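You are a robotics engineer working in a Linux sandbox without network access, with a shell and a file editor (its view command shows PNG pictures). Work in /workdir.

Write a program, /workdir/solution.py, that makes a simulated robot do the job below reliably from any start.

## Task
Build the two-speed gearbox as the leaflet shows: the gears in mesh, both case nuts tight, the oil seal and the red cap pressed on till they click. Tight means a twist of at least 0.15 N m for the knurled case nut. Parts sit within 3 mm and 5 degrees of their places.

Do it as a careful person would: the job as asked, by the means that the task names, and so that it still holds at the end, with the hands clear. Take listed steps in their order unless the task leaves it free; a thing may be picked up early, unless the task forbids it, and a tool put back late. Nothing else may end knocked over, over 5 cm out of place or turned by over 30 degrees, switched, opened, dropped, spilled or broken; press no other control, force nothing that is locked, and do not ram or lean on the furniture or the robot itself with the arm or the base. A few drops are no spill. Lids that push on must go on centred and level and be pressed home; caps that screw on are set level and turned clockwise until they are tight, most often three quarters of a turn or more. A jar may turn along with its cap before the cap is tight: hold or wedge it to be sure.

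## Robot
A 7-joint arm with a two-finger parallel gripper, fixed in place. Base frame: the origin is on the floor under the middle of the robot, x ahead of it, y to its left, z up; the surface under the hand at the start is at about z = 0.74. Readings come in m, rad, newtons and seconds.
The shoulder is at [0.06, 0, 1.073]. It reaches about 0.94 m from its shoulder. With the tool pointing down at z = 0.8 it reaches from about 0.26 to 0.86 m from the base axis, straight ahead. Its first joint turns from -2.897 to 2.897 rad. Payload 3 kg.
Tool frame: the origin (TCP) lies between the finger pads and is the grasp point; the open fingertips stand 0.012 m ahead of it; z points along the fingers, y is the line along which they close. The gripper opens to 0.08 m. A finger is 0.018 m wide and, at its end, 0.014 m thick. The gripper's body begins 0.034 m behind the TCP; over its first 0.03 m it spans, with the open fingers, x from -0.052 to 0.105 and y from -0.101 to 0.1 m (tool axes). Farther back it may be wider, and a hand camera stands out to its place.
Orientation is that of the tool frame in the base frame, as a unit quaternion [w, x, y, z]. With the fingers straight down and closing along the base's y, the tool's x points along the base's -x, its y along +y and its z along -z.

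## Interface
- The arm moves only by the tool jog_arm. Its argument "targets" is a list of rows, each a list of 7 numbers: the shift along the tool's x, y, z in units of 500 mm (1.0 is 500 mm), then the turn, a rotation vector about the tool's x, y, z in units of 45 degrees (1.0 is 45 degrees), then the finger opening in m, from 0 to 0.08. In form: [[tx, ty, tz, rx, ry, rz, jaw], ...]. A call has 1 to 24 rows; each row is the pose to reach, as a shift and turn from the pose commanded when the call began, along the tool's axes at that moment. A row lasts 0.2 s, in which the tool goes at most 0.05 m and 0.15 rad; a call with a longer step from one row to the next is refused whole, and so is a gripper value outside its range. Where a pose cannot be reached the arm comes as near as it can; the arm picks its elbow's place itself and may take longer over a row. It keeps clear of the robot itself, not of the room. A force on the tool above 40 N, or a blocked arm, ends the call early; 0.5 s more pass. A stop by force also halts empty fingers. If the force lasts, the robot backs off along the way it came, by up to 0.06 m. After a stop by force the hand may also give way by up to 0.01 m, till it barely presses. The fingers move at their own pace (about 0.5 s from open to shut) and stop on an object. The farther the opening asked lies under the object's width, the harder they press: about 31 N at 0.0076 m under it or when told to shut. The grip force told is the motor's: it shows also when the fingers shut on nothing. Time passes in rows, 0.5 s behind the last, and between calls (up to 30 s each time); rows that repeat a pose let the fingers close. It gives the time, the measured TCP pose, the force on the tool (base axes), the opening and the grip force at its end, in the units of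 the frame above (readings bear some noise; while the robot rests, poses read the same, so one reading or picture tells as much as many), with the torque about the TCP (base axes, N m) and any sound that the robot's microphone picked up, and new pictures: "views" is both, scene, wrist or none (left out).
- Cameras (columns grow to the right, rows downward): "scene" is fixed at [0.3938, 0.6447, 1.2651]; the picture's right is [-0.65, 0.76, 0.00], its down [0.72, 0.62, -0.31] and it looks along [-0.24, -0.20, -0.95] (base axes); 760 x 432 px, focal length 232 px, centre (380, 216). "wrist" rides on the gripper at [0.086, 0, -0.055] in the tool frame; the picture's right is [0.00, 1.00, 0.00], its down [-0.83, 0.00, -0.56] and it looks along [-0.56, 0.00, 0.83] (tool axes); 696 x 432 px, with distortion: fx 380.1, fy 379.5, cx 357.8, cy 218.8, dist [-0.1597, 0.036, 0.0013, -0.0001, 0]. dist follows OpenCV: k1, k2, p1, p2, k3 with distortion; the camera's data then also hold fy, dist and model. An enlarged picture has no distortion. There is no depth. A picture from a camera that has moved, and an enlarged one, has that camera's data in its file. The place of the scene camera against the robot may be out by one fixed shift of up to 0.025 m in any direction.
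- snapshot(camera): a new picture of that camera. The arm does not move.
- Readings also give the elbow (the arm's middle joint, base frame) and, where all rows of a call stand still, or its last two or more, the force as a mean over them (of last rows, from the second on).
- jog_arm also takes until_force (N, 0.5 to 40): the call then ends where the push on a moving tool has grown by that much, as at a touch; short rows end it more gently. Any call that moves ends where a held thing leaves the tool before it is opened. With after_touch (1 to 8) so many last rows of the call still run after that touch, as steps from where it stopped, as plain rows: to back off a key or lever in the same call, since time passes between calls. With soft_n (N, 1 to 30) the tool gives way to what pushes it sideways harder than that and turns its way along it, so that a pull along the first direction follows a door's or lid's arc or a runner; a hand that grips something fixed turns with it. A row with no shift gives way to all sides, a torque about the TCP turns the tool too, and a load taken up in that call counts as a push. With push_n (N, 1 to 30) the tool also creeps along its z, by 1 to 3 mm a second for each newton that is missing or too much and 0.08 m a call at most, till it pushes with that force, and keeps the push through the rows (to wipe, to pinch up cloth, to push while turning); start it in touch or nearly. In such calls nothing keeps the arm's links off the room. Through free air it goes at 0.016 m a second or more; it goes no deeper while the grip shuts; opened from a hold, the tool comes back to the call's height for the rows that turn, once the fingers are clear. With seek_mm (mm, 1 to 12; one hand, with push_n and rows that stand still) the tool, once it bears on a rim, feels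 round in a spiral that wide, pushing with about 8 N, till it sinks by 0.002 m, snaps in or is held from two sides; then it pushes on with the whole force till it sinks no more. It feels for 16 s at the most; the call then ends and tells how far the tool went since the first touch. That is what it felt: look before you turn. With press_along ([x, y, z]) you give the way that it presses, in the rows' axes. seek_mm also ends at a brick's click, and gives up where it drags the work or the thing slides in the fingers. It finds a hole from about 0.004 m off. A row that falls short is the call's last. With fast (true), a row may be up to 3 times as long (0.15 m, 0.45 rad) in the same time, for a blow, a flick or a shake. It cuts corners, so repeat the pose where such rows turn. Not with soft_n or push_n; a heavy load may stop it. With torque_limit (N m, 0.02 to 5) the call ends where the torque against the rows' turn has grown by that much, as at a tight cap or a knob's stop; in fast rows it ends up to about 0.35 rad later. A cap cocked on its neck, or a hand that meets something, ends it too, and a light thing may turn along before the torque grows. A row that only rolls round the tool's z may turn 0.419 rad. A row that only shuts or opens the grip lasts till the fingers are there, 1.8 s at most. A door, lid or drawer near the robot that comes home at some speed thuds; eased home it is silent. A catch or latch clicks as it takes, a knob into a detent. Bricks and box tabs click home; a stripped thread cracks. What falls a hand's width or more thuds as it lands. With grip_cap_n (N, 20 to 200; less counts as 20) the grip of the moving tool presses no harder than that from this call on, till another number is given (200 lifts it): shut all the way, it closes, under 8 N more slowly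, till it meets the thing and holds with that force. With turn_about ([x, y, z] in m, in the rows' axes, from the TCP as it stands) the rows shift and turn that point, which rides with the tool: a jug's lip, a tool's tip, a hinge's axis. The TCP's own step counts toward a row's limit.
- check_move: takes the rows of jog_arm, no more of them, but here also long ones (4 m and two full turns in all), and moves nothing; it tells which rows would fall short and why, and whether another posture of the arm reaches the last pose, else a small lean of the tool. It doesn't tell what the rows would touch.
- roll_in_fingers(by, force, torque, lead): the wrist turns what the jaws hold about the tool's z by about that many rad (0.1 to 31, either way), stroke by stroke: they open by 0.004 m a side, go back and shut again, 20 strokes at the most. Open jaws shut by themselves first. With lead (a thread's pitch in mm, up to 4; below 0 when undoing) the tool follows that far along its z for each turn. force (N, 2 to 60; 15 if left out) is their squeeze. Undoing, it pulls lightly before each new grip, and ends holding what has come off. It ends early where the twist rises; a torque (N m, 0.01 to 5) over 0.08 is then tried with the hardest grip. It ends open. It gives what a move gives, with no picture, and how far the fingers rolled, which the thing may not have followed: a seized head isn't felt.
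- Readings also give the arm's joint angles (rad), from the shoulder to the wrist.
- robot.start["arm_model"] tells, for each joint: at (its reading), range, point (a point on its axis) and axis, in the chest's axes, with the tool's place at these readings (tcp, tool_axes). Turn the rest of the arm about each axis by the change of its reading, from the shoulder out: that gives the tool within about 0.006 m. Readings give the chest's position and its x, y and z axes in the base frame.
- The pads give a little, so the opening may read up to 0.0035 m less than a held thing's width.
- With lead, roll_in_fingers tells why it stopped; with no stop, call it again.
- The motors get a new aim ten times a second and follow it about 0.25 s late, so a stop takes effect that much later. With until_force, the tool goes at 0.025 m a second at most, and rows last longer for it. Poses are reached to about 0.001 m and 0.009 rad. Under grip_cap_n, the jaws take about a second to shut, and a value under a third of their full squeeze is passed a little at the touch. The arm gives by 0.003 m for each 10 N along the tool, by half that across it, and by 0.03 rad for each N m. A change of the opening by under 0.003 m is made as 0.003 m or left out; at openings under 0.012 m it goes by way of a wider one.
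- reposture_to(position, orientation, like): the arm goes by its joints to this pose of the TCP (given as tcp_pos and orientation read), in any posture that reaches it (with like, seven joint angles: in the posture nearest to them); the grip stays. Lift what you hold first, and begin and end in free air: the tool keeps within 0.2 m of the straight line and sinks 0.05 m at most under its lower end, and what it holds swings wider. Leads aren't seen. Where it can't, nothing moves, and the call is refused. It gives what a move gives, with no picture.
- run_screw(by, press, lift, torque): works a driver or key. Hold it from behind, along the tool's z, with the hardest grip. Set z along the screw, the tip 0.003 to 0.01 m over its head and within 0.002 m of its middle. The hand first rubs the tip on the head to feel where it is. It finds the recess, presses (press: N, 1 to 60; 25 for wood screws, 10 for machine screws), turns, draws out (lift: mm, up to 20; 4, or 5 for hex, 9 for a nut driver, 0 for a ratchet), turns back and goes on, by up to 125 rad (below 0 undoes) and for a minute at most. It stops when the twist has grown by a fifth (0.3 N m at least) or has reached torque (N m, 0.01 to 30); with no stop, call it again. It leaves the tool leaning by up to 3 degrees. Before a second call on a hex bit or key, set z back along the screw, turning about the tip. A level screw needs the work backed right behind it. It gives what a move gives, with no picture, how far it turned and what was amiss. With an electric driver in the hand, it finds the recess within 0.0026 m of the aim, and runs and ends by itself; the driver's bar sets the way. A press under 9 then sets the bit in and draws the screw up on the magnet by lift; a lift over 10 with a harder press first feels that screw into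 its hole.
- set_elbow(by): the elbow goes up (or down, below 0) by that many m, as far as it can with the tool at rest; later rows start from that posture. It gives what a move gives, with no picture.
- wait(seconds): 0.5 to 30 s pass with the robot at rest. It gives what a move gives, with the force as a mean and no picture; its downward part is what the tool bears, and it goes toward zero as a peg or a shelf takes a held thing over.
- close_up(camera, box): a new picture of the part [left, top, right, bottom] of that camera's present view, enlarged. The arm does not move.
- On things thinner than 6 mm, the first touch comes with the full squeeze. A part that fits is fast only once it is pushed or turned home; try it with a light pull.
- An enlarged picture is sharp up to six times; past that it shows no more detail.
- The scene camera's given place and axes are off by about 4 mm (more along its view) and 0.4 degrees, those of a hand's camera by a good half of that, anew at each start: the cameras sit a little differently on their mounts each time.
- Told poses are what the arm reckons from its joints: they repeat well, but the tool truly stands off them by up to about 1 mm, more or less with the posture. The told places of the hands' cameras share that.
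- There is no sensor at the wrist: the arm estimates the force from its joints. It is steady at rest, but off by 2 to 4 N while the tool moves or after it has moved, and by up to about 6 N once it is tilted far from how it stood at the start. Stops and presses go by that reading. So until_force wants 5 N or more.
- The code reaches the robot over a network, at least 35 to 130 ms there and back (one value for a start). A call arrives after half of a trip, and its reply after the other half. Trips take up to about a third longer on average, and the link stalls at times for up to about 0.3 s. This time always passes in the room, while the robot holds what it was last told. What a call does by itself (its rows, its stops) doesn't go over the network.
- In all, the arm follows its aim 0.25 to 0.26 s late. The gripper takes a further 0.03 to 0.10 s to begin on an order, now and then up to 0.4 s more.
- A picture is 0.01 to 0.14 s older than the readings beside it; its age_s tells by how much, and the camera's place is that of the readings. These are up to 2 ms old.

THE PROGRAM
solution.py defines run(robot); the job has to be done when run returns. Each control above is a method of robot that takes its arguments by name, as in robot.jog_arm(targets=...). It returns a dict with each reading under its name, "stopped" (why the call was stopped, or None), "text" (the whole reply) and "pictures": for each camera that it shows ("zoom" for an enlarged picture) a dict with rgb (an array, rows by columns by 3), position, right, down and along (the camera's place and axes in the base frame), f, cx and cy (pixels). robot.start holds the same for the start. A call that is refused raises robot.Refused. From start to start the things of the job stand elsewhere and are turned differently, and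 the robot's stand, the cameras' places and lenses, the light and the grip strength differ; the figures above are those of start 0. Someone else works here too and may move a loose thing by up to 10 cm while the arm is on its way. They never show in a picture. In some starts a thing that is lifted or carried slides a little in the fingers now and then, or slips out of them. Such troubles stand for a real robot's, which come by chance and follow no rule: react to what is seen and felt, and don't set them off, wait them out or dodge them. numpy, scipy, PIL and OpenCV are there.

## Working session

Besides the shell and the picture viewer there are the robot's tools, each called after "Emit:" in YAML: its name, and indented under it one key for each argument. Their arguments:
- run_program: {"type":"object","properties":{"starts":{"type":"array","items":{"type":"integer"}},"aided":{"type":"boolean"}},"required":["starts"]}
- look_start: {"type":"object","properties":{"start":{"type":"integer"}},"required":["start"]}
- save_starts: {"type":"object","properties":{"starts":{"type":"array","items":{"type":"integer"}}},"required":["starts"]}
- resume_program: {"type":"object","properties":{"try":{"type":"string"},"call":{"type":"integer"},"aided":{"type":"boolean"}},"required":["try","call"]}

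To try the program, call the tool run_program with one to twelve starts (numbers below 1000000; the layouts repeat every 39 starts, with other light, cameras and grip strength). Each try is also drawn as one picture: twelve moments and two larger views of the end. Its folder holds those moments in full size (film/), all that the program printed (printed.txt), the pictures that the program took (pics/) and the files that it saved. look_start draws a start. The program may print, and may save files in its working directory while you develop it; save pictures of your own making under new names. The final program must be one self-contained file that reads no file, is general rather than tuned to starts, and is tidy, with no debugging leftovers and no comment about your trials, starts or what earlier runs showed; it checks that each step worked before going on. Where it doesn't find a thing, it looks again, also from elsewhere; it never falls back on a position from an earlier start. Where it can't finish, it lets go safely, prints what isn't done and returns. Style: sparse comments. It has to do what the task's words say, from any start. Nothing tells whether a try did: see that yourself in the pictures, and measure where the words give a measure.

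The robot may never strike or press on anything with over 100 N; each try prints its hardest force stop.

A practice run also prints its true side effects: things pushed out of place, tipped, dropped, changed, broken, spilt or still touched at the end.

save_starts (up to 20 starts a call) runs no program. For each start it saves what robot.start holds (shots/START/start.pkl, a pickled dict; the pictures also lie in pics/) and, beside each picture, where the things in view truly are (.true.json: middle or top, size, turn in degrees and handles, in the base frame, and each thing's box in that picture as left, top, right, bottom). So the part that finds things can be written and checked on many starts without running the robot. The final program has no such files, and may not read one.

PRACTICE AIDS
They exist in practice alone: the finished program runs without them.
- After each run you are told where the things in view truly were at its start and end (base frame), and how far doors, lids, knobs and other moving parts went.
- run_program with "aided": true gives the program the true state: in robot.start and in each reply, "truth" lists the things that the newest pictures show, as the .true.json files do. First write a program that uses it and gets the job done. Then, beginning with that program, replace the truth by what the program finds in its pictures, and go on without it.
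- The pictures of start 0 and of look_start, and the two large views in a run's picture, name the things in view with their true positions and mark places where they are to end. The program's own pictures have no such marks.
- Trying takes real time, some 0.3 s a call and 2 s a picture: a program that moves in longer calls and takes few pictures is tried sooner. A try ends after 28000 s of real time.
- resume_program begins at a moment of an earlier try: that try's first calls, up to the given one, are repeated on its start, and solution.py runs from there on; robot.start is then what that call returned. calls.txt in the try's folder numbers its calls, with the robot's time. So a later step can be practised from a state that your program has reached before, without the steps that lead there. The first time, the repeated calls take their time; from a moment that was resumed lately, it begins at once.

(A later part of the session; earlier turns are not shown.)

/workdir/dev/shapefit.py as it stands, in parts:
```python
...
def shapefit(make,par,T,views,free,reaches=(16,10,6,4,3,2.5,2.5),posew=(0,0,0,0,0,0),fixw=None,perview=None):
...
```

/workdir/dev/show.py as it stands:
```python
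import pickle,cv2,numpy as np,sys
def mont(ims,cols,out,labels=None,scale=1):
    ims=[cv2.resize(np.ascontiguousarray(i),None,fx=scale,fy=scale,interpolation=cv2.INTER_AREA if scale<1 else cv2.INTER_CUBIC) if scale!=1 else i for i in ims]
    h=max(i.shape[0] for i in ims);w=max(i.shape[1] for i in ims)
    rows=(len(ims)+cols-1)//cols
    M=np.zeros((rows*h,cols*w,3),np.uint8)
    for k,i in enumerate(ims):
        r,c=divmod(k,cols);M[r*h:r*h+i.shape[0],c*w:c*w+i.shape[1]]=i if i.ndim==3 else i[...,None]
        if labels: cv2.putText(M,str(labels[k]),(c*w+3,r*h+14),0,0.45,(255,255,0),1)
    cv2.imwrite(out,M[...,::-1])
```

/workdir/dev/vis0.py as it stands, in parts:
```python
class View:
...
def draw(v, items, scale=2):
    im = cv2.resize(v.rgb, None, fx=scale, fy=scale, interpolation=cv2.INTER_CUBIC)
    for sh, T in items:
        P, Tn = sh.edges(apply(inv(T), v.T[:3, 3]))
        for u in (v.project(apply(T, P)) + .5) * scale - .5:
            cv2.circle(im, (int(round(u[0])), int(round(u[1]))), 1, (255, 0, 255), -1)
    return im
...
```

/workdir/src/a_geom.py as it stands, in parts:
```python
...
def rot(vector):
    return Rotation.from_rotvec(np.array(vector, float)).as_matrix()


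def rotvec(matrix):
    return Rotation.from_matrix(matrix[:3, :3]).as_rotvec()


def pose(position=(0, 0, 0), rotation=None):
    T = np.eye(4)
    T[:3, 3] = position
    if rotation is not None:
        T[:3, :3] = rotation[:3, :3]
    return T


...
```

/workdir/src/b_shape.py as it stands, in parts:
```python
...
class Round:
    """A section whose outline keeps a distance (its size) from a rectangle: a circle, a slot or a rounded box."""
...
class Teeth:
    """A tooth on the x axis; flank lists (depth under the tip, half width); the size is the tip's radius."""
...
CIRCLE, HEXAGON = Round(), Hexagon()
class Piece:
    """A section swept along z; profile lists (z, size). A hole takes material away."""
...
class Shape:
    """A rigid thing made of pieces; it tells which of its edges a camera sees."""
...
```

```bash
cd /workdir; head -40 runs/008_start0/printed.txt | cut -c1-150; cp runs/008_start0/survey.pkl dev/survey1.pkl; python3 - <<'E'
import sys;sys.path.insert(0,'dev')
from show import *
L=pickle.load(open('dev/survey1.pkl','rb'))
mont([L[i]['pic']['rgb'] for i in range(8)],2,'v/m1.png',list(range(8)))
mont([L[i]['pic']['rgb'] for i in range(16,22)],2,'v/m2.png',list(range(16,22)))
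E
```

```text
start t 22.0 err [-0.2 -0.6 -0.2] [-2.83  5.66 -0.  ] z 0.7998 F [-2.0, 3.0, 0.7] [-0.43, -0.4, 0.04] None
(0.2, 0, 0) t 22.8 err [-0.3 -0.5 -0. ] [-2.83  5.66 -0.  ] z 0.8 F [-2.0, 3.0, 0.7] [-0.42, -0.39, 0.05] None
(0.2, 0, 0) t 23.6 err [ 0.  -0.   0.1] [-2.83  5.66 -0.  ] z 0.8001 F [-2.5, 2.8, 0.9] [-0.47, -0.43, 0.0] None
(0.2, 0, 0) t 24.4 err [-0.3 -0.1  0.1] [-2.83  5.66 -0.  ] z 0.8001 F [-2.6, 2.8, 0.9] [-0.47, -0.44, -0.01] None
(0.2, 0, 0) t 25.1 err [-0.5 -0.1  0.1] [-2.83  5.66 -0.  ] z 0.8001 F [-2.5, 2.7, 0.9] [-0.47, -0.43, -0.01] None
(0.2, 0, 0) t 25.9 err [-0.7 -0.1  0.1] [-2.83  5.66 -0.  ] z 0.8001 F [-2.5, 2.8, 1.0] [-0.47, -0.45, -0.01] None
(-0.2, 0, 0) t 26.7 err [-0.5 -0.1  0.1] [-2.83  5.66 -0.  ] z 0.8001 F [-2.5, 2.8, 1.0] [-0.47, -0.42, 0.0] None
(-0.2, 0, 0) t 27.5 err [-0.3 -0.1  0.1] [-2.83  5.66 -0.  ] z 0.8001 F [-2.5, 2.8, 1.0] [-0.47, -0.43, 0.01] None
(-0.2, 0, 0) t 28.3 err [-0.1 -0.1  0.1] [-2.83  5.66 -0.  ] z 0.8001 F [-2.5, 2.8, 0.9] [-0.47, -0.44, 0.0] None
(-0.2, 0, 0) t 29.1 err [ 0.1 -0.1  0.1] [-2.83  5.66 -0.  ] z 0.8001 F [-2.5, 2.7, 0.9] [-0.46, -0.43, 0.0] None
(-0.2, 0, 0) t 29.9 err [-0.3 -0.5 -0.1] [-2.83  5.66 -0.  ] z 0.7999 F [-1.8, 0.6, 0.5] [-0.36, -0.39, 0.03] None
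(0, 0.2, 0) t 30.7 err [-0.3 -0.6 -0.1] [-2.83  5.66 -0.  ] z 0.7999 F [-1.7, 0.7, 0.5] [-0.37, -0.38, 0.03] None
(0, 0.2, 0) t 31.5 err [-0.3 -0.8 -0.1] [-2.83  5.66 -0.  ] z 0.7999 F [-1.7, 0.6, 0.4] [-0.35, -0.39, 0.03] None
(0, 0.2, 0) t 32.2 err [ 0.  -0.1  0.2] [-2.83  5.66 -0.  ] z 0.8002 F [-1.7, 2.1, 0.0] [-0.35, -0.33, -0.11] None
(0, 0.2, 0) t 33.0 err [ 0.1 -0.3  0.3] [-2.83  5.66 -0.  ] z 0.8003 F [-1.7, 2.2, 0.0] [-0.36, -0.33, -0.11] None
(0, -0.2, 0) t 33.8 err [ 0.1 -0.1  0.2] [-2.83  5.66 -0.  ] z 0.8002 F [-1.7, 2.2, 0.1] [-0.37, -0.33, -0.09] None
(0, -0.2, 0) t 34.6 err [0.1 0.1 0.2] [-2.83  5.66 -0.  ] z 0.8002 F [-1.7, 2.1, 0.0] [-0.36, -0.32, -0.11] None
(0, -0.2, 0) t 35.4 err [0.1 0.3 0.2] [-2.83  5.66 -0.  ] z 0.8002 F [-1.7, 2.2, 0.1] [-0.35, -0.31, -0.11] None
(0, -0.2, 0) t 36.1 err [0.1 0.5 0.2] [-2.83  5.66 -0.  ] z 0.8002 F [-1.7, 2.2, 0.0] [-0.36, -0.33, -0.1] None
(0, 0, -10) t 37.0 err [ 0.1 -0.3 -0.5] [-2.83  5.66 -0.  ] z 0.7895 F [-2.1, 2.3, 0.5] [-0.28, -0.27, -0.08] None
(0, 0, -10) t 37.7 err [-0.2 -0.6 -0. ] [-2.83  5.66 -0.  ] z 0.78 F [-1.2, 0.1, 0.7] [-0.11, -0.13, -0.11] None
(0, 0, 10) t 38.5 err [-0.1 -0.7 -0. ] [-1.41  4.24 -2.83] z 0.79 F [-1.3, 2.1, 0.5] [-0.28, -0.16, -0.07] None
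(0, 0, 10) t 39.3 err [-0.2 -0.7 -0.5] [-2.83  5.66 -2.83] z 0.7995 F [-1.4, 2.0, -0.2] [-0.31, -0.15, -0.04] None
wait t 40.9 err [-0.1 -0.5 -0.4] [-2.83  5.66 -0.  ] z 0.7996 F [-1.5, 1.9, -0.3] [-0.3, -0.14, -0.04] None
wait t 42.0 err [-0.1 -0.5 -0.4] [-2.83  5.66 -0.  ] z 0.7996 F [-1.4, 2.0, -0.3] [-0.29, -0.12, -0.03] None
wait t 43.0 err [-0.1 -0.5 -0.4] [-2.83  5.66 -0.  ] z 0.7996 F [-1.5, 2.0, -0.3] [-0.3, -0.14, -0.05] None
wait t 44.1 err [-0.1 -0.5 -0.4] [-2.83  5.66 -0.  ] z 0.7996 F [-1.5, 2.0, -0.3] [-0.29, -0.13, -0.05] None
near t 45.3 err [-0.2 -0.4  0.3] [ 0.   -2.83 -2.83] z 0.7623 F [-1.8, 1.6, 0.6] [-0.26, -0.3, -0.08] None
time_s: 47.6
tcp_pos: [0.1499, 0.4197, 0.7522]
orientation: [-0.001, -0.706, 0.708, -0.001]
ft_force: [-0.7, 2.2, 1.9]
wrist_torque: [-0.3, -0.05, -0.08]
grip_width: 0.0
gripper_force: 24.7
joint angles: [1.335, 0.422, 0.014, 2.576, -0.049, 0.145, -0.173]
elbow: [0.107, 0.199, 1.327]
joints allow a turn about the tool's z of: [2.967, -4.363]
chest position: [-0.0001, 0.0, 1.0731]
chest axes: [[1.0, 0.0, 0.0], [0.0, 1.0, 0.0], [0.0, 0.0, 1.0]]
```

View /workdir/v/m1.png

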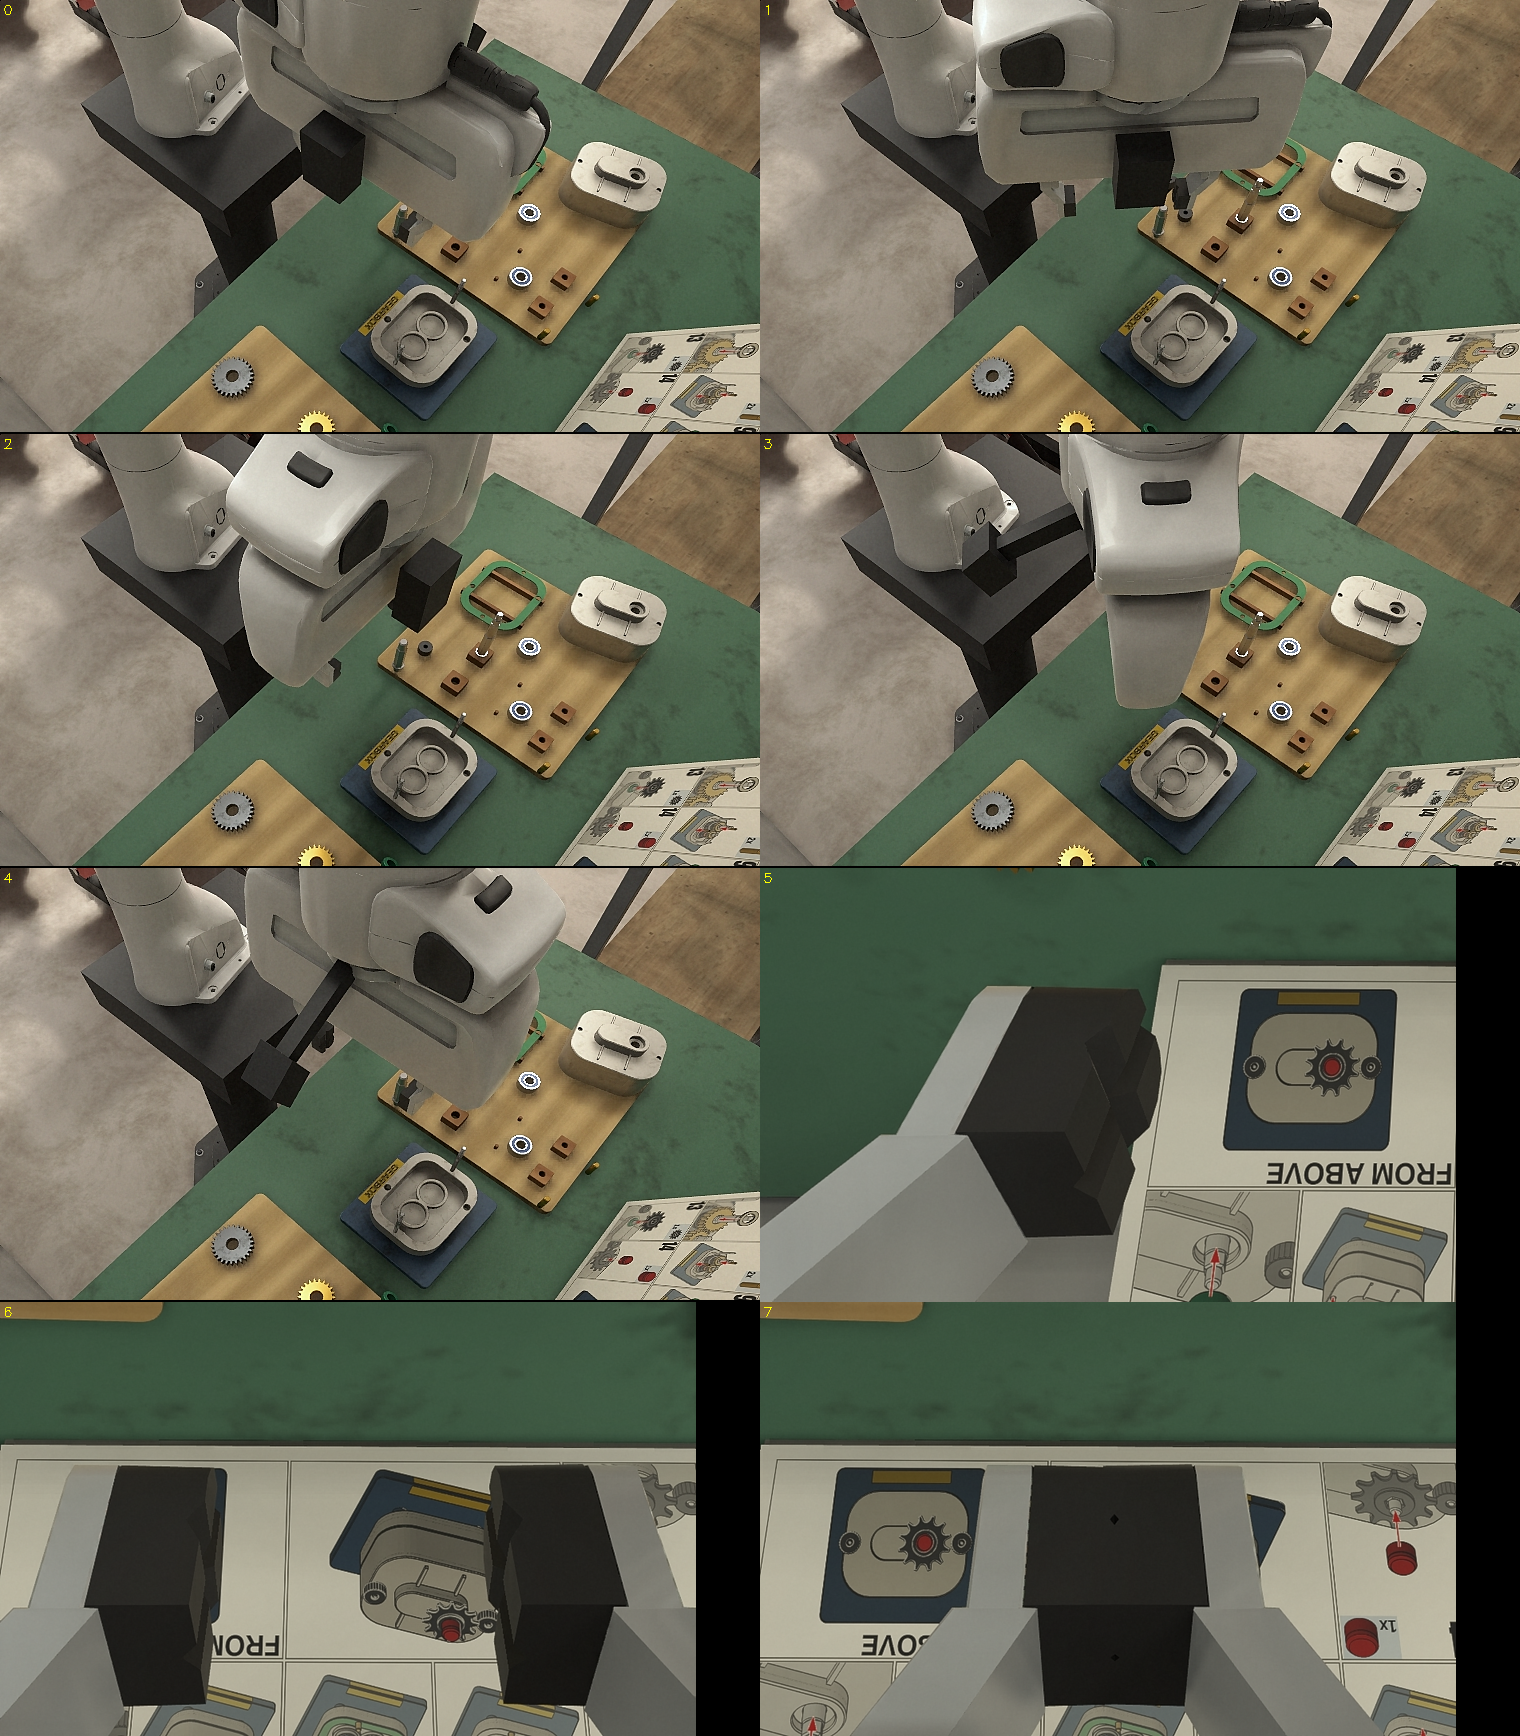

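```bash
cd /workdir
cat > dev/fitcase.py <<'E'
exec(open('dev/shapefit.py').read())
L=pickle.load(open('dev/survey0.pkl','rb'))[:10]+pickle.load(open('dev/survey1.pkl','rb'))[8:]
def make(p):
    g=type('o',(),p)
    return Shape([Piece(Round(g.px-g.pr,g.py-g.pr),[(g.pb,g.pr),(g.pz-1,g.pr),(g.pz,g.pr-1)]),
     Piece(Round(g.ox-g.orr,g.oy-g.orr),[(g.bz,g.orr),(g.rz-.5,g.orr),(g.rz,g.orr-.5)]),
     Piece(Round(g.ix-g.ir,g.iy-g.ir),[(g.fz,g.ir),(g.rz-.5,g.ir),(g.rz,g.ir+.5)],hole=True),
     *[Piece(CIRCLE,[(g.fz,g.so),(g.sz-.4,g.so),(g.sz,g.so-.4)],at=(s*g.sx,0)) for s in(1,-1)],
     *[Piece(CIRCLE,[(g.kz,g.si),(g.sz-g.sc,g.si),(g.sz,g.si+g.sc)],at=(s*g.sx,0),hole=True) for s in(1,-1)],
     *[Piece(CIRCLE,[(g.hz,g.hr),(g.rz-.5,g.hr),(g.rz,g.hr+.5)],at=a,hole=True) for a in((g.h1x,g.h1y),(g.h2x,g.h2y))],
     *[Piece(CIRCLE,[(g.rz,g.tr),(g.tz-1,g.tr),(g.tz,g.tr-1)],at=(s*g.tx,0)) for s in(1,-1)],
     Piece(Round(g.lx,g.lh),[(g.pz,.01),(g.pz+.2,.01)],at=(0,g.ly),drawn=[1])],2.0)
par=dict(px=80,py=75,pr=7,pb=4,pz=12.5,ox=64,oy=52,orr=32,bz=27,rz=44,ix=52,iy=40,ir=20,fz=30,so=20,sz=34.3,sx=19.5,kz=30,si=16.4,sc=.9,hr=4.2,hz=34,h1x=18,h1y=-46,h2x=-28,h2y=46,tr=3,tz=95,tx=58,lx=42,lh=6.5,ly=-66)
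_,C,View.fix=pickle.load(open('dev/case0.pkl','rb'))
V=[View(l['pic']) for l in L]
if len(sys.argv)>1:
    for l,v in zip(L,V):
        q=l['r']['orientation'];Tt=pose(np.array(l['r']['tcp_pos'])*1000,Rotation.from_quat([*q[1:],q[0]]).as_matrix())
        v.told[:3,3]=Tt[:3,3]+v.told[:3,:3]@np.array([0,-40.1,-93.9])
par,C=shapefit(make,par,C,V,[],reaches=(16,10,6),posew=(0,0,0,1e9,1e9,0),fixw=[1]*6,perview=100)
par,C=shapefit(make,par,C,V,[k for k in par if k not in('tz',)],reaches=(10,6,4,3,2.5),posew=(0,0,0,1e9,1e9,0),fixw=[1]*6,perview=100)
print(View.fix[:3,3],np.degrees(rotvec(View.fix)))
print(np.array([v.moved for v in V]).T)
mont([draw(V[i],[(make(par),C)])[:,200:-200] for i in range(18,24)],3,'v/m1.png',scale=0.6)
pickle.dump((par,C,View.fix),open('dev/case1.pkl','wb'))
E
(python3 dev/fitcase.py tcp > v/o1.txt &  sleep 5; python3 dev/fitcase.py > v/o2.txt; wait); cat v/o1.txt v/o2.txt
```

```text
rms 0.9424992839377794 inl 0.44593760940580096 pos [148.7  579.52 739.75] rot [ 0.    0.   -1.75]
{'px': 80.0, 'py': 75.0, 'pr': 7.0, 'pb': 4.0, 'pz': 12.5, 'ox': 64.0, 'oy': 52.0, 'orr': 32.0, 'bz': 27.0, 'rz': 44.0, 'ix': 52.0, 'iy': 40.0, 'ir': 20.0, 'fz': 30.0, 'so': 20.0, 'sz': 34.3, 'sx': 19.5, 'kz': 30.0, 'si': 16.4, 'sc': 0.9, 'hr': 4.2, 'hz': 34.0, 'h1x': 18.0, 'h1y': -46.0, 'h2x': -28.0, 'h2y': 46.0, 'tr': 3.0, 'tz': 95.0, 'tx': 58.0, 'lx': 42.0, 'lh': 6.5, 'ly': -66.0}
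rms 0.4447422384027606 inl 0.5539682225252678 pos [148.73 579.45 739.79] rot [ 0.    0.   -1.75]
{'px': 80.09, 'py': 75.18, 'pr': 8.9, 'pb': 3.5, 'pz': 12.29, 'ox': 64.32, 'oy': 52.32, 'orr': 32.88, 'bz': 27.44, 'rz': 43.9, 'ix': 51.92, 'iy': 39.96, 'ir': 20.94, 'fz': 29.87, 'so': 20.44, 'sz': 34.95, 'sx': 19.45, 'kz': 30.01, 'si': 16.17, 'sc': 0.93, 'hr': 4.16, 'hz': 34.21, 'h1x': 17.93, 'h1y': -45.99, 'h2x': -27.97, 'h2y': 45.86, 'tr': 2.93, 'tz': 95.0, 'tx': 57.9, 'lx': 42.0, 'lh': 6.54, 'ly': -65.92}
[-1.01 -1.96  2.02] [ 0.16 -0.08  0.08]
[[ 0.08 -0.01 -0.11  0.28  0.11  0.07 -0.07  0.12  0.16 -0.36 -0.08 -0.21 -0.    0.17  0.09  0.13  0.21 -0.07 -0.18  0.22 -0.18  0.02 -0.17 -0.21]
 [-0.19 -0.06  0.02 -0.09  0.09 -0.19  0.11 -0.01  0.03 -0.01 -0.01  0.37  0.31  0.06 -0.33 -0.13 -0.21  0.05  0.03 -0.28  0.1   0.12  0.21  0.01]
 [ 0.2   0.07 -0.29  0.17  0.06  0.22  0.11  0.17 -0.11  0.22  0.11 -0.02 -0.11 -0.11  0.13  0.11 -0.04  0.27 -0.29  0.32 -0.52 -0.1  -0.34 -0.22]]
rms 0.9443553621050949 inl 0.4459193423784106 pos [148.12 579.73 740.27] rot [ 0.    0.   -1.76]
{'px': 80.0, 'py': 75.0, 'pr': 7.0, 'pb': 4.0, 'pz': 12.5, 'ox': 64.0, 'oy': 52.0, 'orr': 32.0, 'bz': 27.0, 'rz': 44.0, 'ix': 52.0, 'iy': 40.0, 'ir': 20.0, 'fz': 30.0, 'so': 20.0, 'sz': 34.3, 'sx': 19.5, 'kz': 30.0, 'si': 16.4, 'sc': 0.9, 'hr': 4.2, 'hz': 34.0, 'h1x': 18.0, 'h1y': -46.0, 'h2x': -28.0, 'h2y': 46.0, 'tr': 3.0, 'tz': 95.0, 'tx': 58.0, 'lx': 42.0, 'lh': 6.5, 'ly': -66.0}
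rms 0.4442784111622174 inl 0.5533546664233032 pos [148.14 579.66 740.37] rot [ 0.    0.   -1.75]
{'px': 80.06, 'py': 75.15, 'pr': 8.89, 'pb': 3.51, 'pz': 12.32, 'ox': 64.3, 'oy': 52.29, 'orr': 32.86, 'bz': 27.49, 'rz': 43.93, 'ix': 51.9, 'iy': 39.95, 'ir': 20.91, 'fz': 29.9, 'so': 20.43, 'sz': 34.97, 'sx': 19.44, 'kz': 30.04, 'si': 16.17, 'sc': 0.93, 'hr': 4.16, 'hz': 34.18, 'h1x': 17.91, 'h1y': -46.01, 'h2x': -27.96, 'h2y': 45.85, 'tr': 2.93, 'tz': 95.0, 'tx': 57.88, 'lx': 41.99, 'lh': 6.54, 'ly': -65.89}
[-1.   -1.95  1.48] [ 0.16 -0.08  0.08]
[[ 0.14  0.09  0.19 -0.07  0.2  -0.11  0.03  0.06  0.09  0.08 -0.12 -0.19  0.11  0.04  0.26 -0.07  0.1  -0.2  -0.16 -0.22 -0.15 -0.12  0.12 -0.1 ]
 [-0.1   0.1   0.03  0.    0.25 -0.03 -0.15 -0.07 -0.11 -0.16 -0.05  0.38 -0.06 -0.08 -0.21 -0.14  0.06 -0.02  0.14 -0.13  0.03  0.09  0.18  0.05]
 [ 0.12  0.06 -0.39  0.13 -0.01  0.06 -0.03  0.01  0.07  0.37  0.11  0.05 -0.2  -0.16  0.22  0.1  -0.08  0.09 -0.27  0.46 -0.33 -0.25 -0.04 -0.11]]
```

View /workdir/v/m1.png

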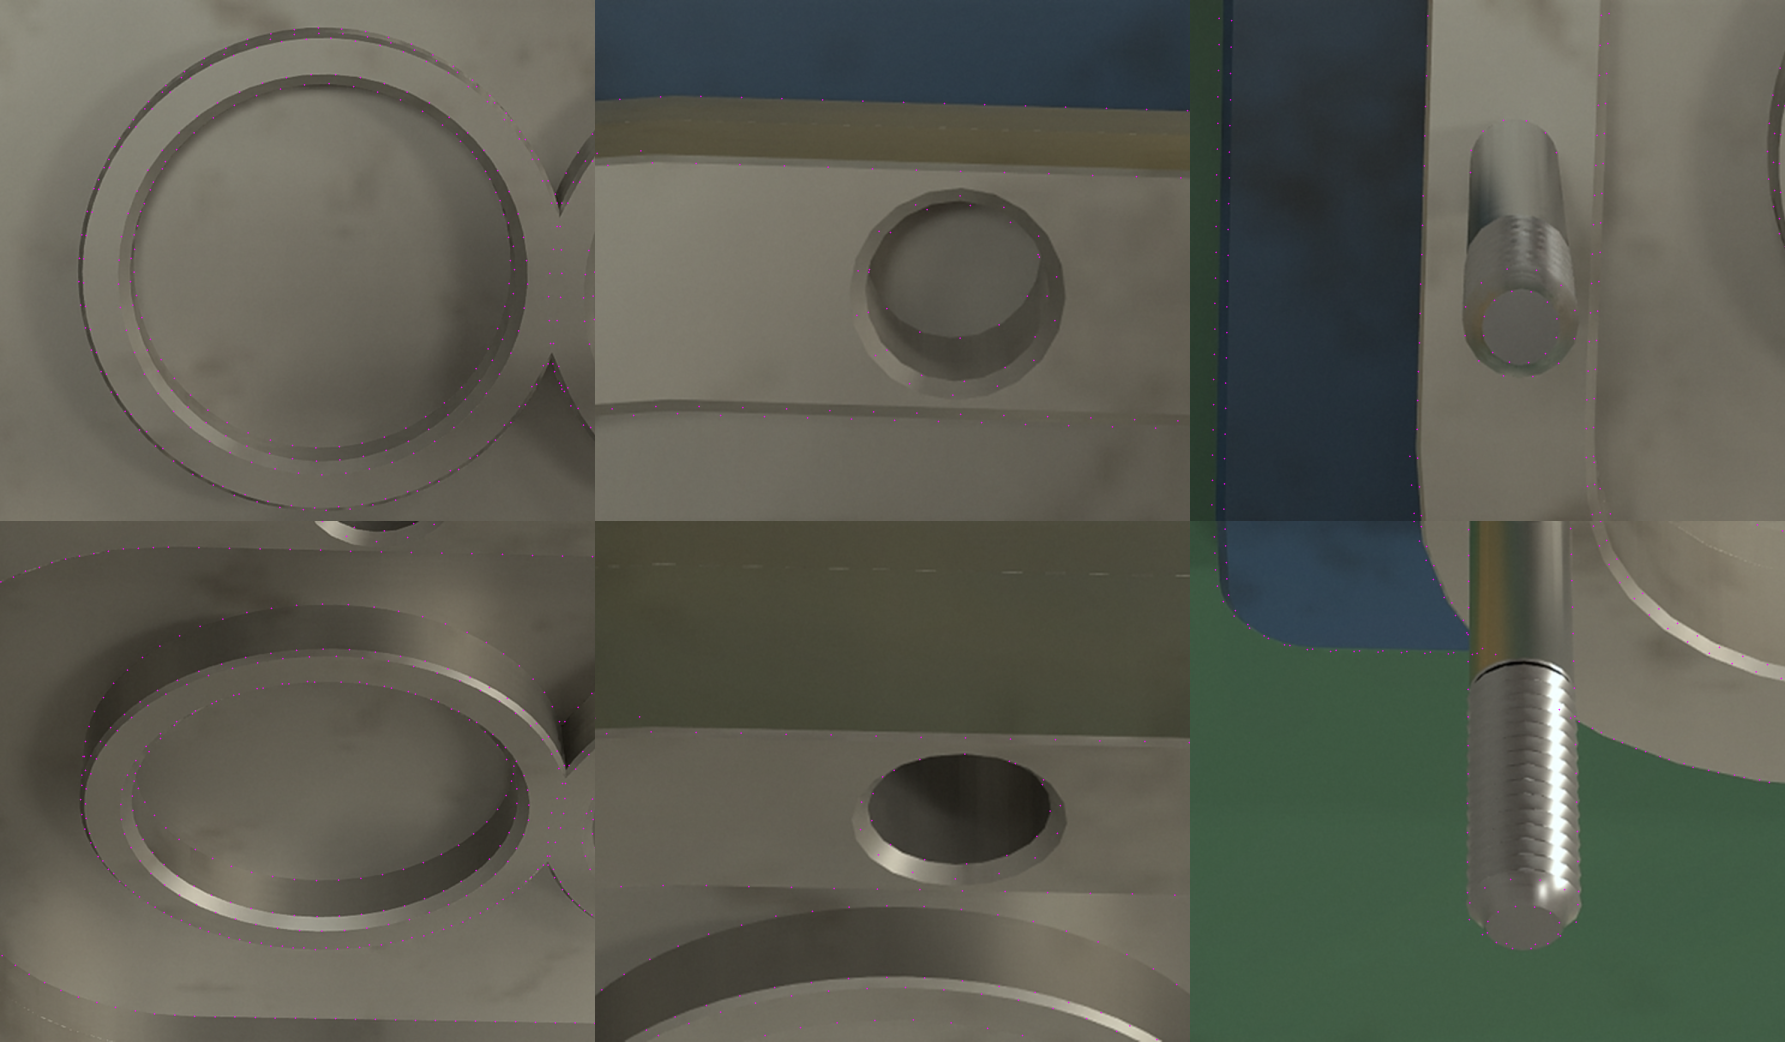

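```bash
cd /workdir
cat > dev/fitparts.py <<'E'
exec(open('dev/shapefit.py').read())
L=pickle.load(open('dev/survey0.pkl','rb'))
_,C,View.fix=pickle.load(open('dev/case1.pkl','rb'))
def ch(z0,z1,r,c0,c1): return ([(z0,r-c0),(z0+abs(c0),r)] if c0 else [(z0,r)])+([(z1-abs(c1),r),(z1,r-c1)] if c1 else [(z1,r)])
def O(p): return type('o',(),p)
def bear(p):
    g=O(p);return Shape([Piece(CIRCLE,ch(0,g.h,g.r,g.c,g.c)),Piece(CIRCLE,ch(0,g.h,g.b,-g.bc,-g.bc),hole=True),Piece(CIRCLE,[(g.h-.1,g.s1),(g.h,g.s1)],drawn=[1]),Piece(CIRCLE,[(g.h-.1,g.s2),(g.h,g.s2)],drawn=[1])],1)
def ring(p):
    g=O(p);return Shape([Piece(CIRCLE,ch(0,g.h,g.r,g.c,g.c)),Piece(CIRCLE,ch(0,g.h,g.b,-g.bc,-g.bc),hole=True)],1)
def rod(p):
    g=O(p);return Shape([Piece(CIRCLE,ch(0,g.h,g.r,g.c0,g.c))],.7)
def lay(p):
    g=O(p);return Shape([Piece(CIRCLE,ch(0,g.z1,g.r0,1,0)),Piece(CIRCLE,ch(g.z1,g.z2,g.r1,.4,.4)),Piece(HEXAGON,ch(g.z2,g.z3,g.a,0,g.ac)),Piece(CIRCLE,ch(g.z3,g.h,g.r2,0,g.c))],1)
def main(p):
    g=O(p);return Shape([Piece(CIRCLE,ch(0,g.z1,6,1,0),drawn=[]),Piece(CIRCLE,ch(g.z1,g.z2,g.r1,.4,.4)),Piece(HEXAGON,ch(g.z2,g.z3,g.a,0,g.ac)),Piece(CIRCLE,ch(g.z3,g.z4,g.r2,0,g.c2)),Piece(HEXAGON,ch(g.z4,g.z5,g.a2,0,g.a2c)),Piece(CIRCLE,ch(g.z5,g.h,g.r3,0,g.c))],1)
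def gear(n,hexb):
    def f(p):
        g=O(p);return Shape([Piece(Teeth(n,n+2,[(0,g.w0),(g.d1,g.w1),(g.d,g.w2)]),[(0,g.r),(g.h,g.r)]),Piece(HEXAGON if hexb else CIRCLE,ch(0,g.h,g.b,-g.bc,-g.bc),hole=True)],.8)
    return f
def sel(p):
    g=O(p);return Shape([Piece(CIRCLE,ch(0,g.t,g.r,g.c,g.c)),Piece(CIRCLE,[(g.t,g.w),(g.h-g.t,g.w)]),Piece(CIRCLE,ch(g.h-g.t,g.h,g.r,g.c,g.c)),Piece(HEXAGON,ch(0,g.h,g.b,-g.bc,-g.bc),hole=True)],1)
def spr(p):
    g=O(p);return Shape([Piece(Teeth(12,26.5,[(0,g.w0),(g.d1,g.w1),(g.d2,g.w2),(g.d,5.2)]),[(g.z0,g.r),(g.z1,g.r)]),Piece(CIRCLE,ch(0,g.h,g.hub,.5,.5)),Piece(HEXAGON,ch(0,g.h,g.b,-g.bc,-g.bc),hole=True)],.8)
def gas(p):
    g=O(p);return Shape([Piece(Round(32,20),[(0,g.r),(g.h,g.r)]),Piece(Round(32,20),[(0,g.ri),(g.h,g.ri)],hole=True),*[Piece(CIRCLE,[(0,r),(g.h,r)],at=a,hole=True) for a,r in(((58,0),g.a),((-58,0),g.a),((18,-46),g.b),((-28,46),g.b))]],2)
def cov(p):
    g=O(p);return Shape([Piece(Round(32,20),ch(0,g.h1,g.r,0,g.c)),Piece(Round(g.bx,0),ch(g.h1,g.h,g.br,0,g.bc)),Piece(CIRCLE,ch(g.sz,g.h,g.sr,0,-g.sc),at=(-19.5,0),hole=True),Piece(CIRCLE,ch(25,g.sz,g.hr,0,0),at=(-19.5,0),hole=True),*[Piece(CIRCLE,ch(0,g.h1,g.a,0,-.5),at=(x,0),hole=True) for x in(58,-58)]],1.5)
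G=dict(h=9,w0=.35,w1=1.2,w2=1.3,d1=2,d=4.3,bc=.8)
jobs=dict(bear=(bear,dict(h=10,r=16,c=.6,b=6.15,bc=1,s1=9,s2=13.2),16,[-22,628,749],0,'h'),
 dow=(rod,dict(h=22,r=4,c0=.8,c=.8),18,[35,699,749],0,'h'),
 lay=(lay,dict(h=57,z1=9,z2=11,z3=43,r0=6,r1=9,a=7,ac=1,r2=6,c=1.2),20,[29,450,749],-53,'h'),
 main=(main,dict(h=82,z1=9,z2=11,z3=43,r1=9,a=7,ac=1,r2=6,c2=.8,z4=67,z5=75,a2=4.5,a2c=.7,r3=3.8,c=1),14,[-67,530,750],0,'h'),
 spr=(spr,dict(h=8,r=26.5,z0=2,z1=6,hub=12.5,b=4.8,bc=.8,w0=1.4,d1=4,w1=2.4,d2=5.8,w2=3.5,d=6.5),24,[327,634,749],-2,'h'),
 lb=(gear(22,0),dict(G,r=24,b=8.1),26,[329,554,749],-17,'h'),lg=(gear(26,0),dict(G,r=28,b=8.1),28,[348,425,749],56,'h'),
 pin=(gear(13,1),dict(G,r=15,b=7),30,[494,410,749],-97,'h'),sb=(gear(17,1),dict(G,r=19,b=7),40,[411,688,749],107,'h'),
 sel=(sel,dict(h=12,t=3.5,r=16,c=.5,w=12,b=7,bc=.8),32,[559,418,749],88,'h'),wash=(ring,dict(h=2,r=13,c=.3,b=7.8,bc=.3),34,[492,531,757],0,'h'),
 spc=(ring,dict(h=12,r=11,c=.6,b=8.1,bc=.7),36,[559,616,749],0,'h'),cap=(rod,dict(h=12,r=9,c0=.3,c=1.6),38,[486,677,749],0,''),
 gas=(gas,dict(h=1.5,r=32,ri=20,a=3.7,b=4.7),10,[-184,493,757],0,'h'),cov=(cov,dict(h=47,h1=37,r=32,c=1.2,bx=19.5,br=16,bc=.8,sz=40,sr=11,sc=.8,hr=6.4,a=3.4),12,[-238,644,749],-77,'h'),
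 seal=(ring,dict(h=8,r=11,c=.7,b=6,bc=.5),22,[270,625,745],0,'h'))
ims=[]
for k in sys.argv[1:]:
    make,par,i,p,yaw,fx=jobs[k];V=[View(L[j]['pic']) for j in(i,i+1)];T=pose(np.array(p)+[-.6,0,.5],rot([0,0,np.radians(yaw)]))
    if k=='seal':T=pose([271.5,625,746],rot([0,-.55,0]))
    print(k);import io,contextlib
    with contextlib.redirect_stdout(io.StringIO()):
        par,T=shapefit(make,par,T,V,[],reaches=(24,16,12,8),posew=(0,0,0)+((1e9,1e9,1) if k!='seal' else (0,0,1)),perview=300)
    par,T=shapefit(make,par,T,V,[q for q in par if q!=fx],reaches=(12,8,6,4,3,3),posew=(0,0,0)+((1e9,1e9,1) if k!='seal' else (0,0,1)),perview=300)
    ims+=[draw(v,[(make(par),T)],1)[:,130:-130] for v in V[1:]]
mont(ims,4,'v/m1.png')
E
python3 dev/fitparts.py bear dow lay main spr lb lg pin sb sel wash spc cap gas cov seal
```

```text
bear
rms 0.4355048866596173 inl 0.7943988582954258 pos [-22.41 628.56 748.76] rot [0.   0.   0.14]
{'h': 10.0, 'r': 16.07, 'c': 0.68, 'b': 6.26, 'bc': 0.92, 's1': 8.89, 's2': 13.15}
dow
rms 0.4762589679576774 inl 0.6657488877755122 pos [ 34.26 699.54 748.9 ] rot [-0.    0.    1.61]
{'h': 22.0, 'r': 4.0, 'c0': 0.99, 'c': 0.7}
lay
rms 0.4368669379715599 inl 0.6920269502809925 pos [ 28.44 451.28 747.16] rot [  0.     0.   -52.77]
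{'h': 57.0, 'z1': 10.64, 'z2': 11.54, 'z3': 44.04, 'r0': 6.21, 'r1': 9.06, 'a': 6.58, 'ac': 0.02, 'r2': 6.08, 'c': 1.43}
main
rms 0.44378864184935113 inl 0.7338953339218026 pos [-67.59 530.57 750.43] rot [0.   0.   0.14]
{'h': 82.0, 'z1': 8.64, 'z2': 11.73, 'z3': 43.98, 'r1': 8.95, 'a': 6.52, 'ac': 0.01, 'r2': 6.02, 'c2': 0.59, 'z4': 66.91, 'z5': 74.4, 'a2': 5.08, 'a2c': 1.32, 'r3': 4.02, 'c': 0.94}
spr
rms 0.43829069599217263 inl 0.32773465904148946 pos [324.59 631.44 753.23] rot [ 0.   -0.   -2.14]
{'h': 8.0, 'r': 26.07, 'z0': 0.75, 'z1': 5.38, 'hub': 12.72, 'b': 5.07, 'bc': 0.82, 'w0': -0.01, 'd1': 4.16, 'w1': 4.39, 'd2': 3.72, 'w2': 3.33, 'd': 6.5}
lb
rms 0.6006162313866594 inl 0.6418433833704037 pos [329.33 555.48 746.74] rot [  0.    -0.   -17.44]
{'h': 9.0, 'w0': 0.53, 'w1': 1.35, 'w2': 1.2, 'd1': 3.07, 'd': 4.37, 'bc': 0.83, 'r': 24.11, 'b': 7.91}
lg
rms 0.534179308180427 inl 0.677454313586238 pos [347.68 426.36 746.6 ] rot [ 0.   -0.   55.54]
{'h': 9.0, 'w0': 0.3, 'w1': 1.34, 'w2': 1.34, 'd1': 2.26, 'd': 4.26, 'bc': 0.81, 'r': 28.01, 'b': 7.96}
pin
rms 0.4629402883545637 inl 0.7011834733328072 pos [494.29 410.86 746.47] rot [ -0.     0.   -97.25]
{'h': 9.0, 'w0': 0.26, 'w1': 1.29, 'w2': 1.28, 'd1': 2.18, 'd': 4.28, 'bc': 0.83, 'r': 14.83, 'b': 6.89}
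sb
rms 0.5425533449332343 inl 0.6965765607104737 pos [411.65 690.15 745.93] rot [  0.    -0.   106.94]
{'h': 9.0, 'w0': 0.45, 'w1': 1.5, 'w2': 1.59, 'd1': 2.25, 'd': 4.31, 'bc': 0.72, 'r': 19.18, 'b': 6.94}
sel
rms 0.3816879752921262 inl 0.7985600086019473 pos [557.33 418.34 749.8 ] rot [ 0.    0.   88.03]
{'h': 12.0, 't': 3.6, 'r': 15.94, 'c': 0.37, 'w': 12.48, 'b': 6.73, 'bc': 0.81}
wash
rms 0.4975195866823883 inl 0.7515397582968031 pos [491.83 530.87 758.42] rot [ 0.   -0.    1.96]
{'h': 2.0, 'r': 12.95, 'c': 0.19, 'b': 7.81, 'bc': 0.29}
spc
rms 0.39866615940460964 inl 0.7897156864538898 pos [558.04 614.82 750.4 ] rot [-0.    0.    0.03]
{'h': 12.0, 'r': 10.91, 'c': 0.42, 'b': 7.72, 'bc': 0.72}
cap
rms 0.47858495534971435 inl 0.7235615261023534 pos [485.33 676.97 748.78] rot [-0.    0.   -0.38]
{'h': 12.42, 'r': 9.0, 'c0': 0.37, 'c': 1.63}
gas
rms 0.4080958472760171 inl 0.8456309289625146 pos [-184.66  493.26  757.09] rot [-0.   -0.    0.01]
{'h': 1.5, 'r': 31.92, 'ri': 19.99, 'a': 3.58, 'b': 4.48}
cov
rms 0.5285026844573517 inl 0.7223299445524176 pos [-238.92  644.85  748.66] rot [ -0.     0.   -76.89]
{'h': 47.0, 'h1': 35.91, 'r': 32.18, 'c': 0.42, 'bx': 19.23, 'br': 17.13, 'bc': 0.94, 'sz': 42.34, 'sr': 11.33, 'sc': 0.14, 'hr': 6.27, 'a': 3.13}
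seal
rms 0.41906702675926677 inl 0.7114586612703879 pos [271.89 625.31 745.83] rot [ -1.24 -36.77  -1.  ]
{'h': 8.0, 'r': 11.02, 'c': 0.69, 'b': 6.31, 'bc': 0.31}
```

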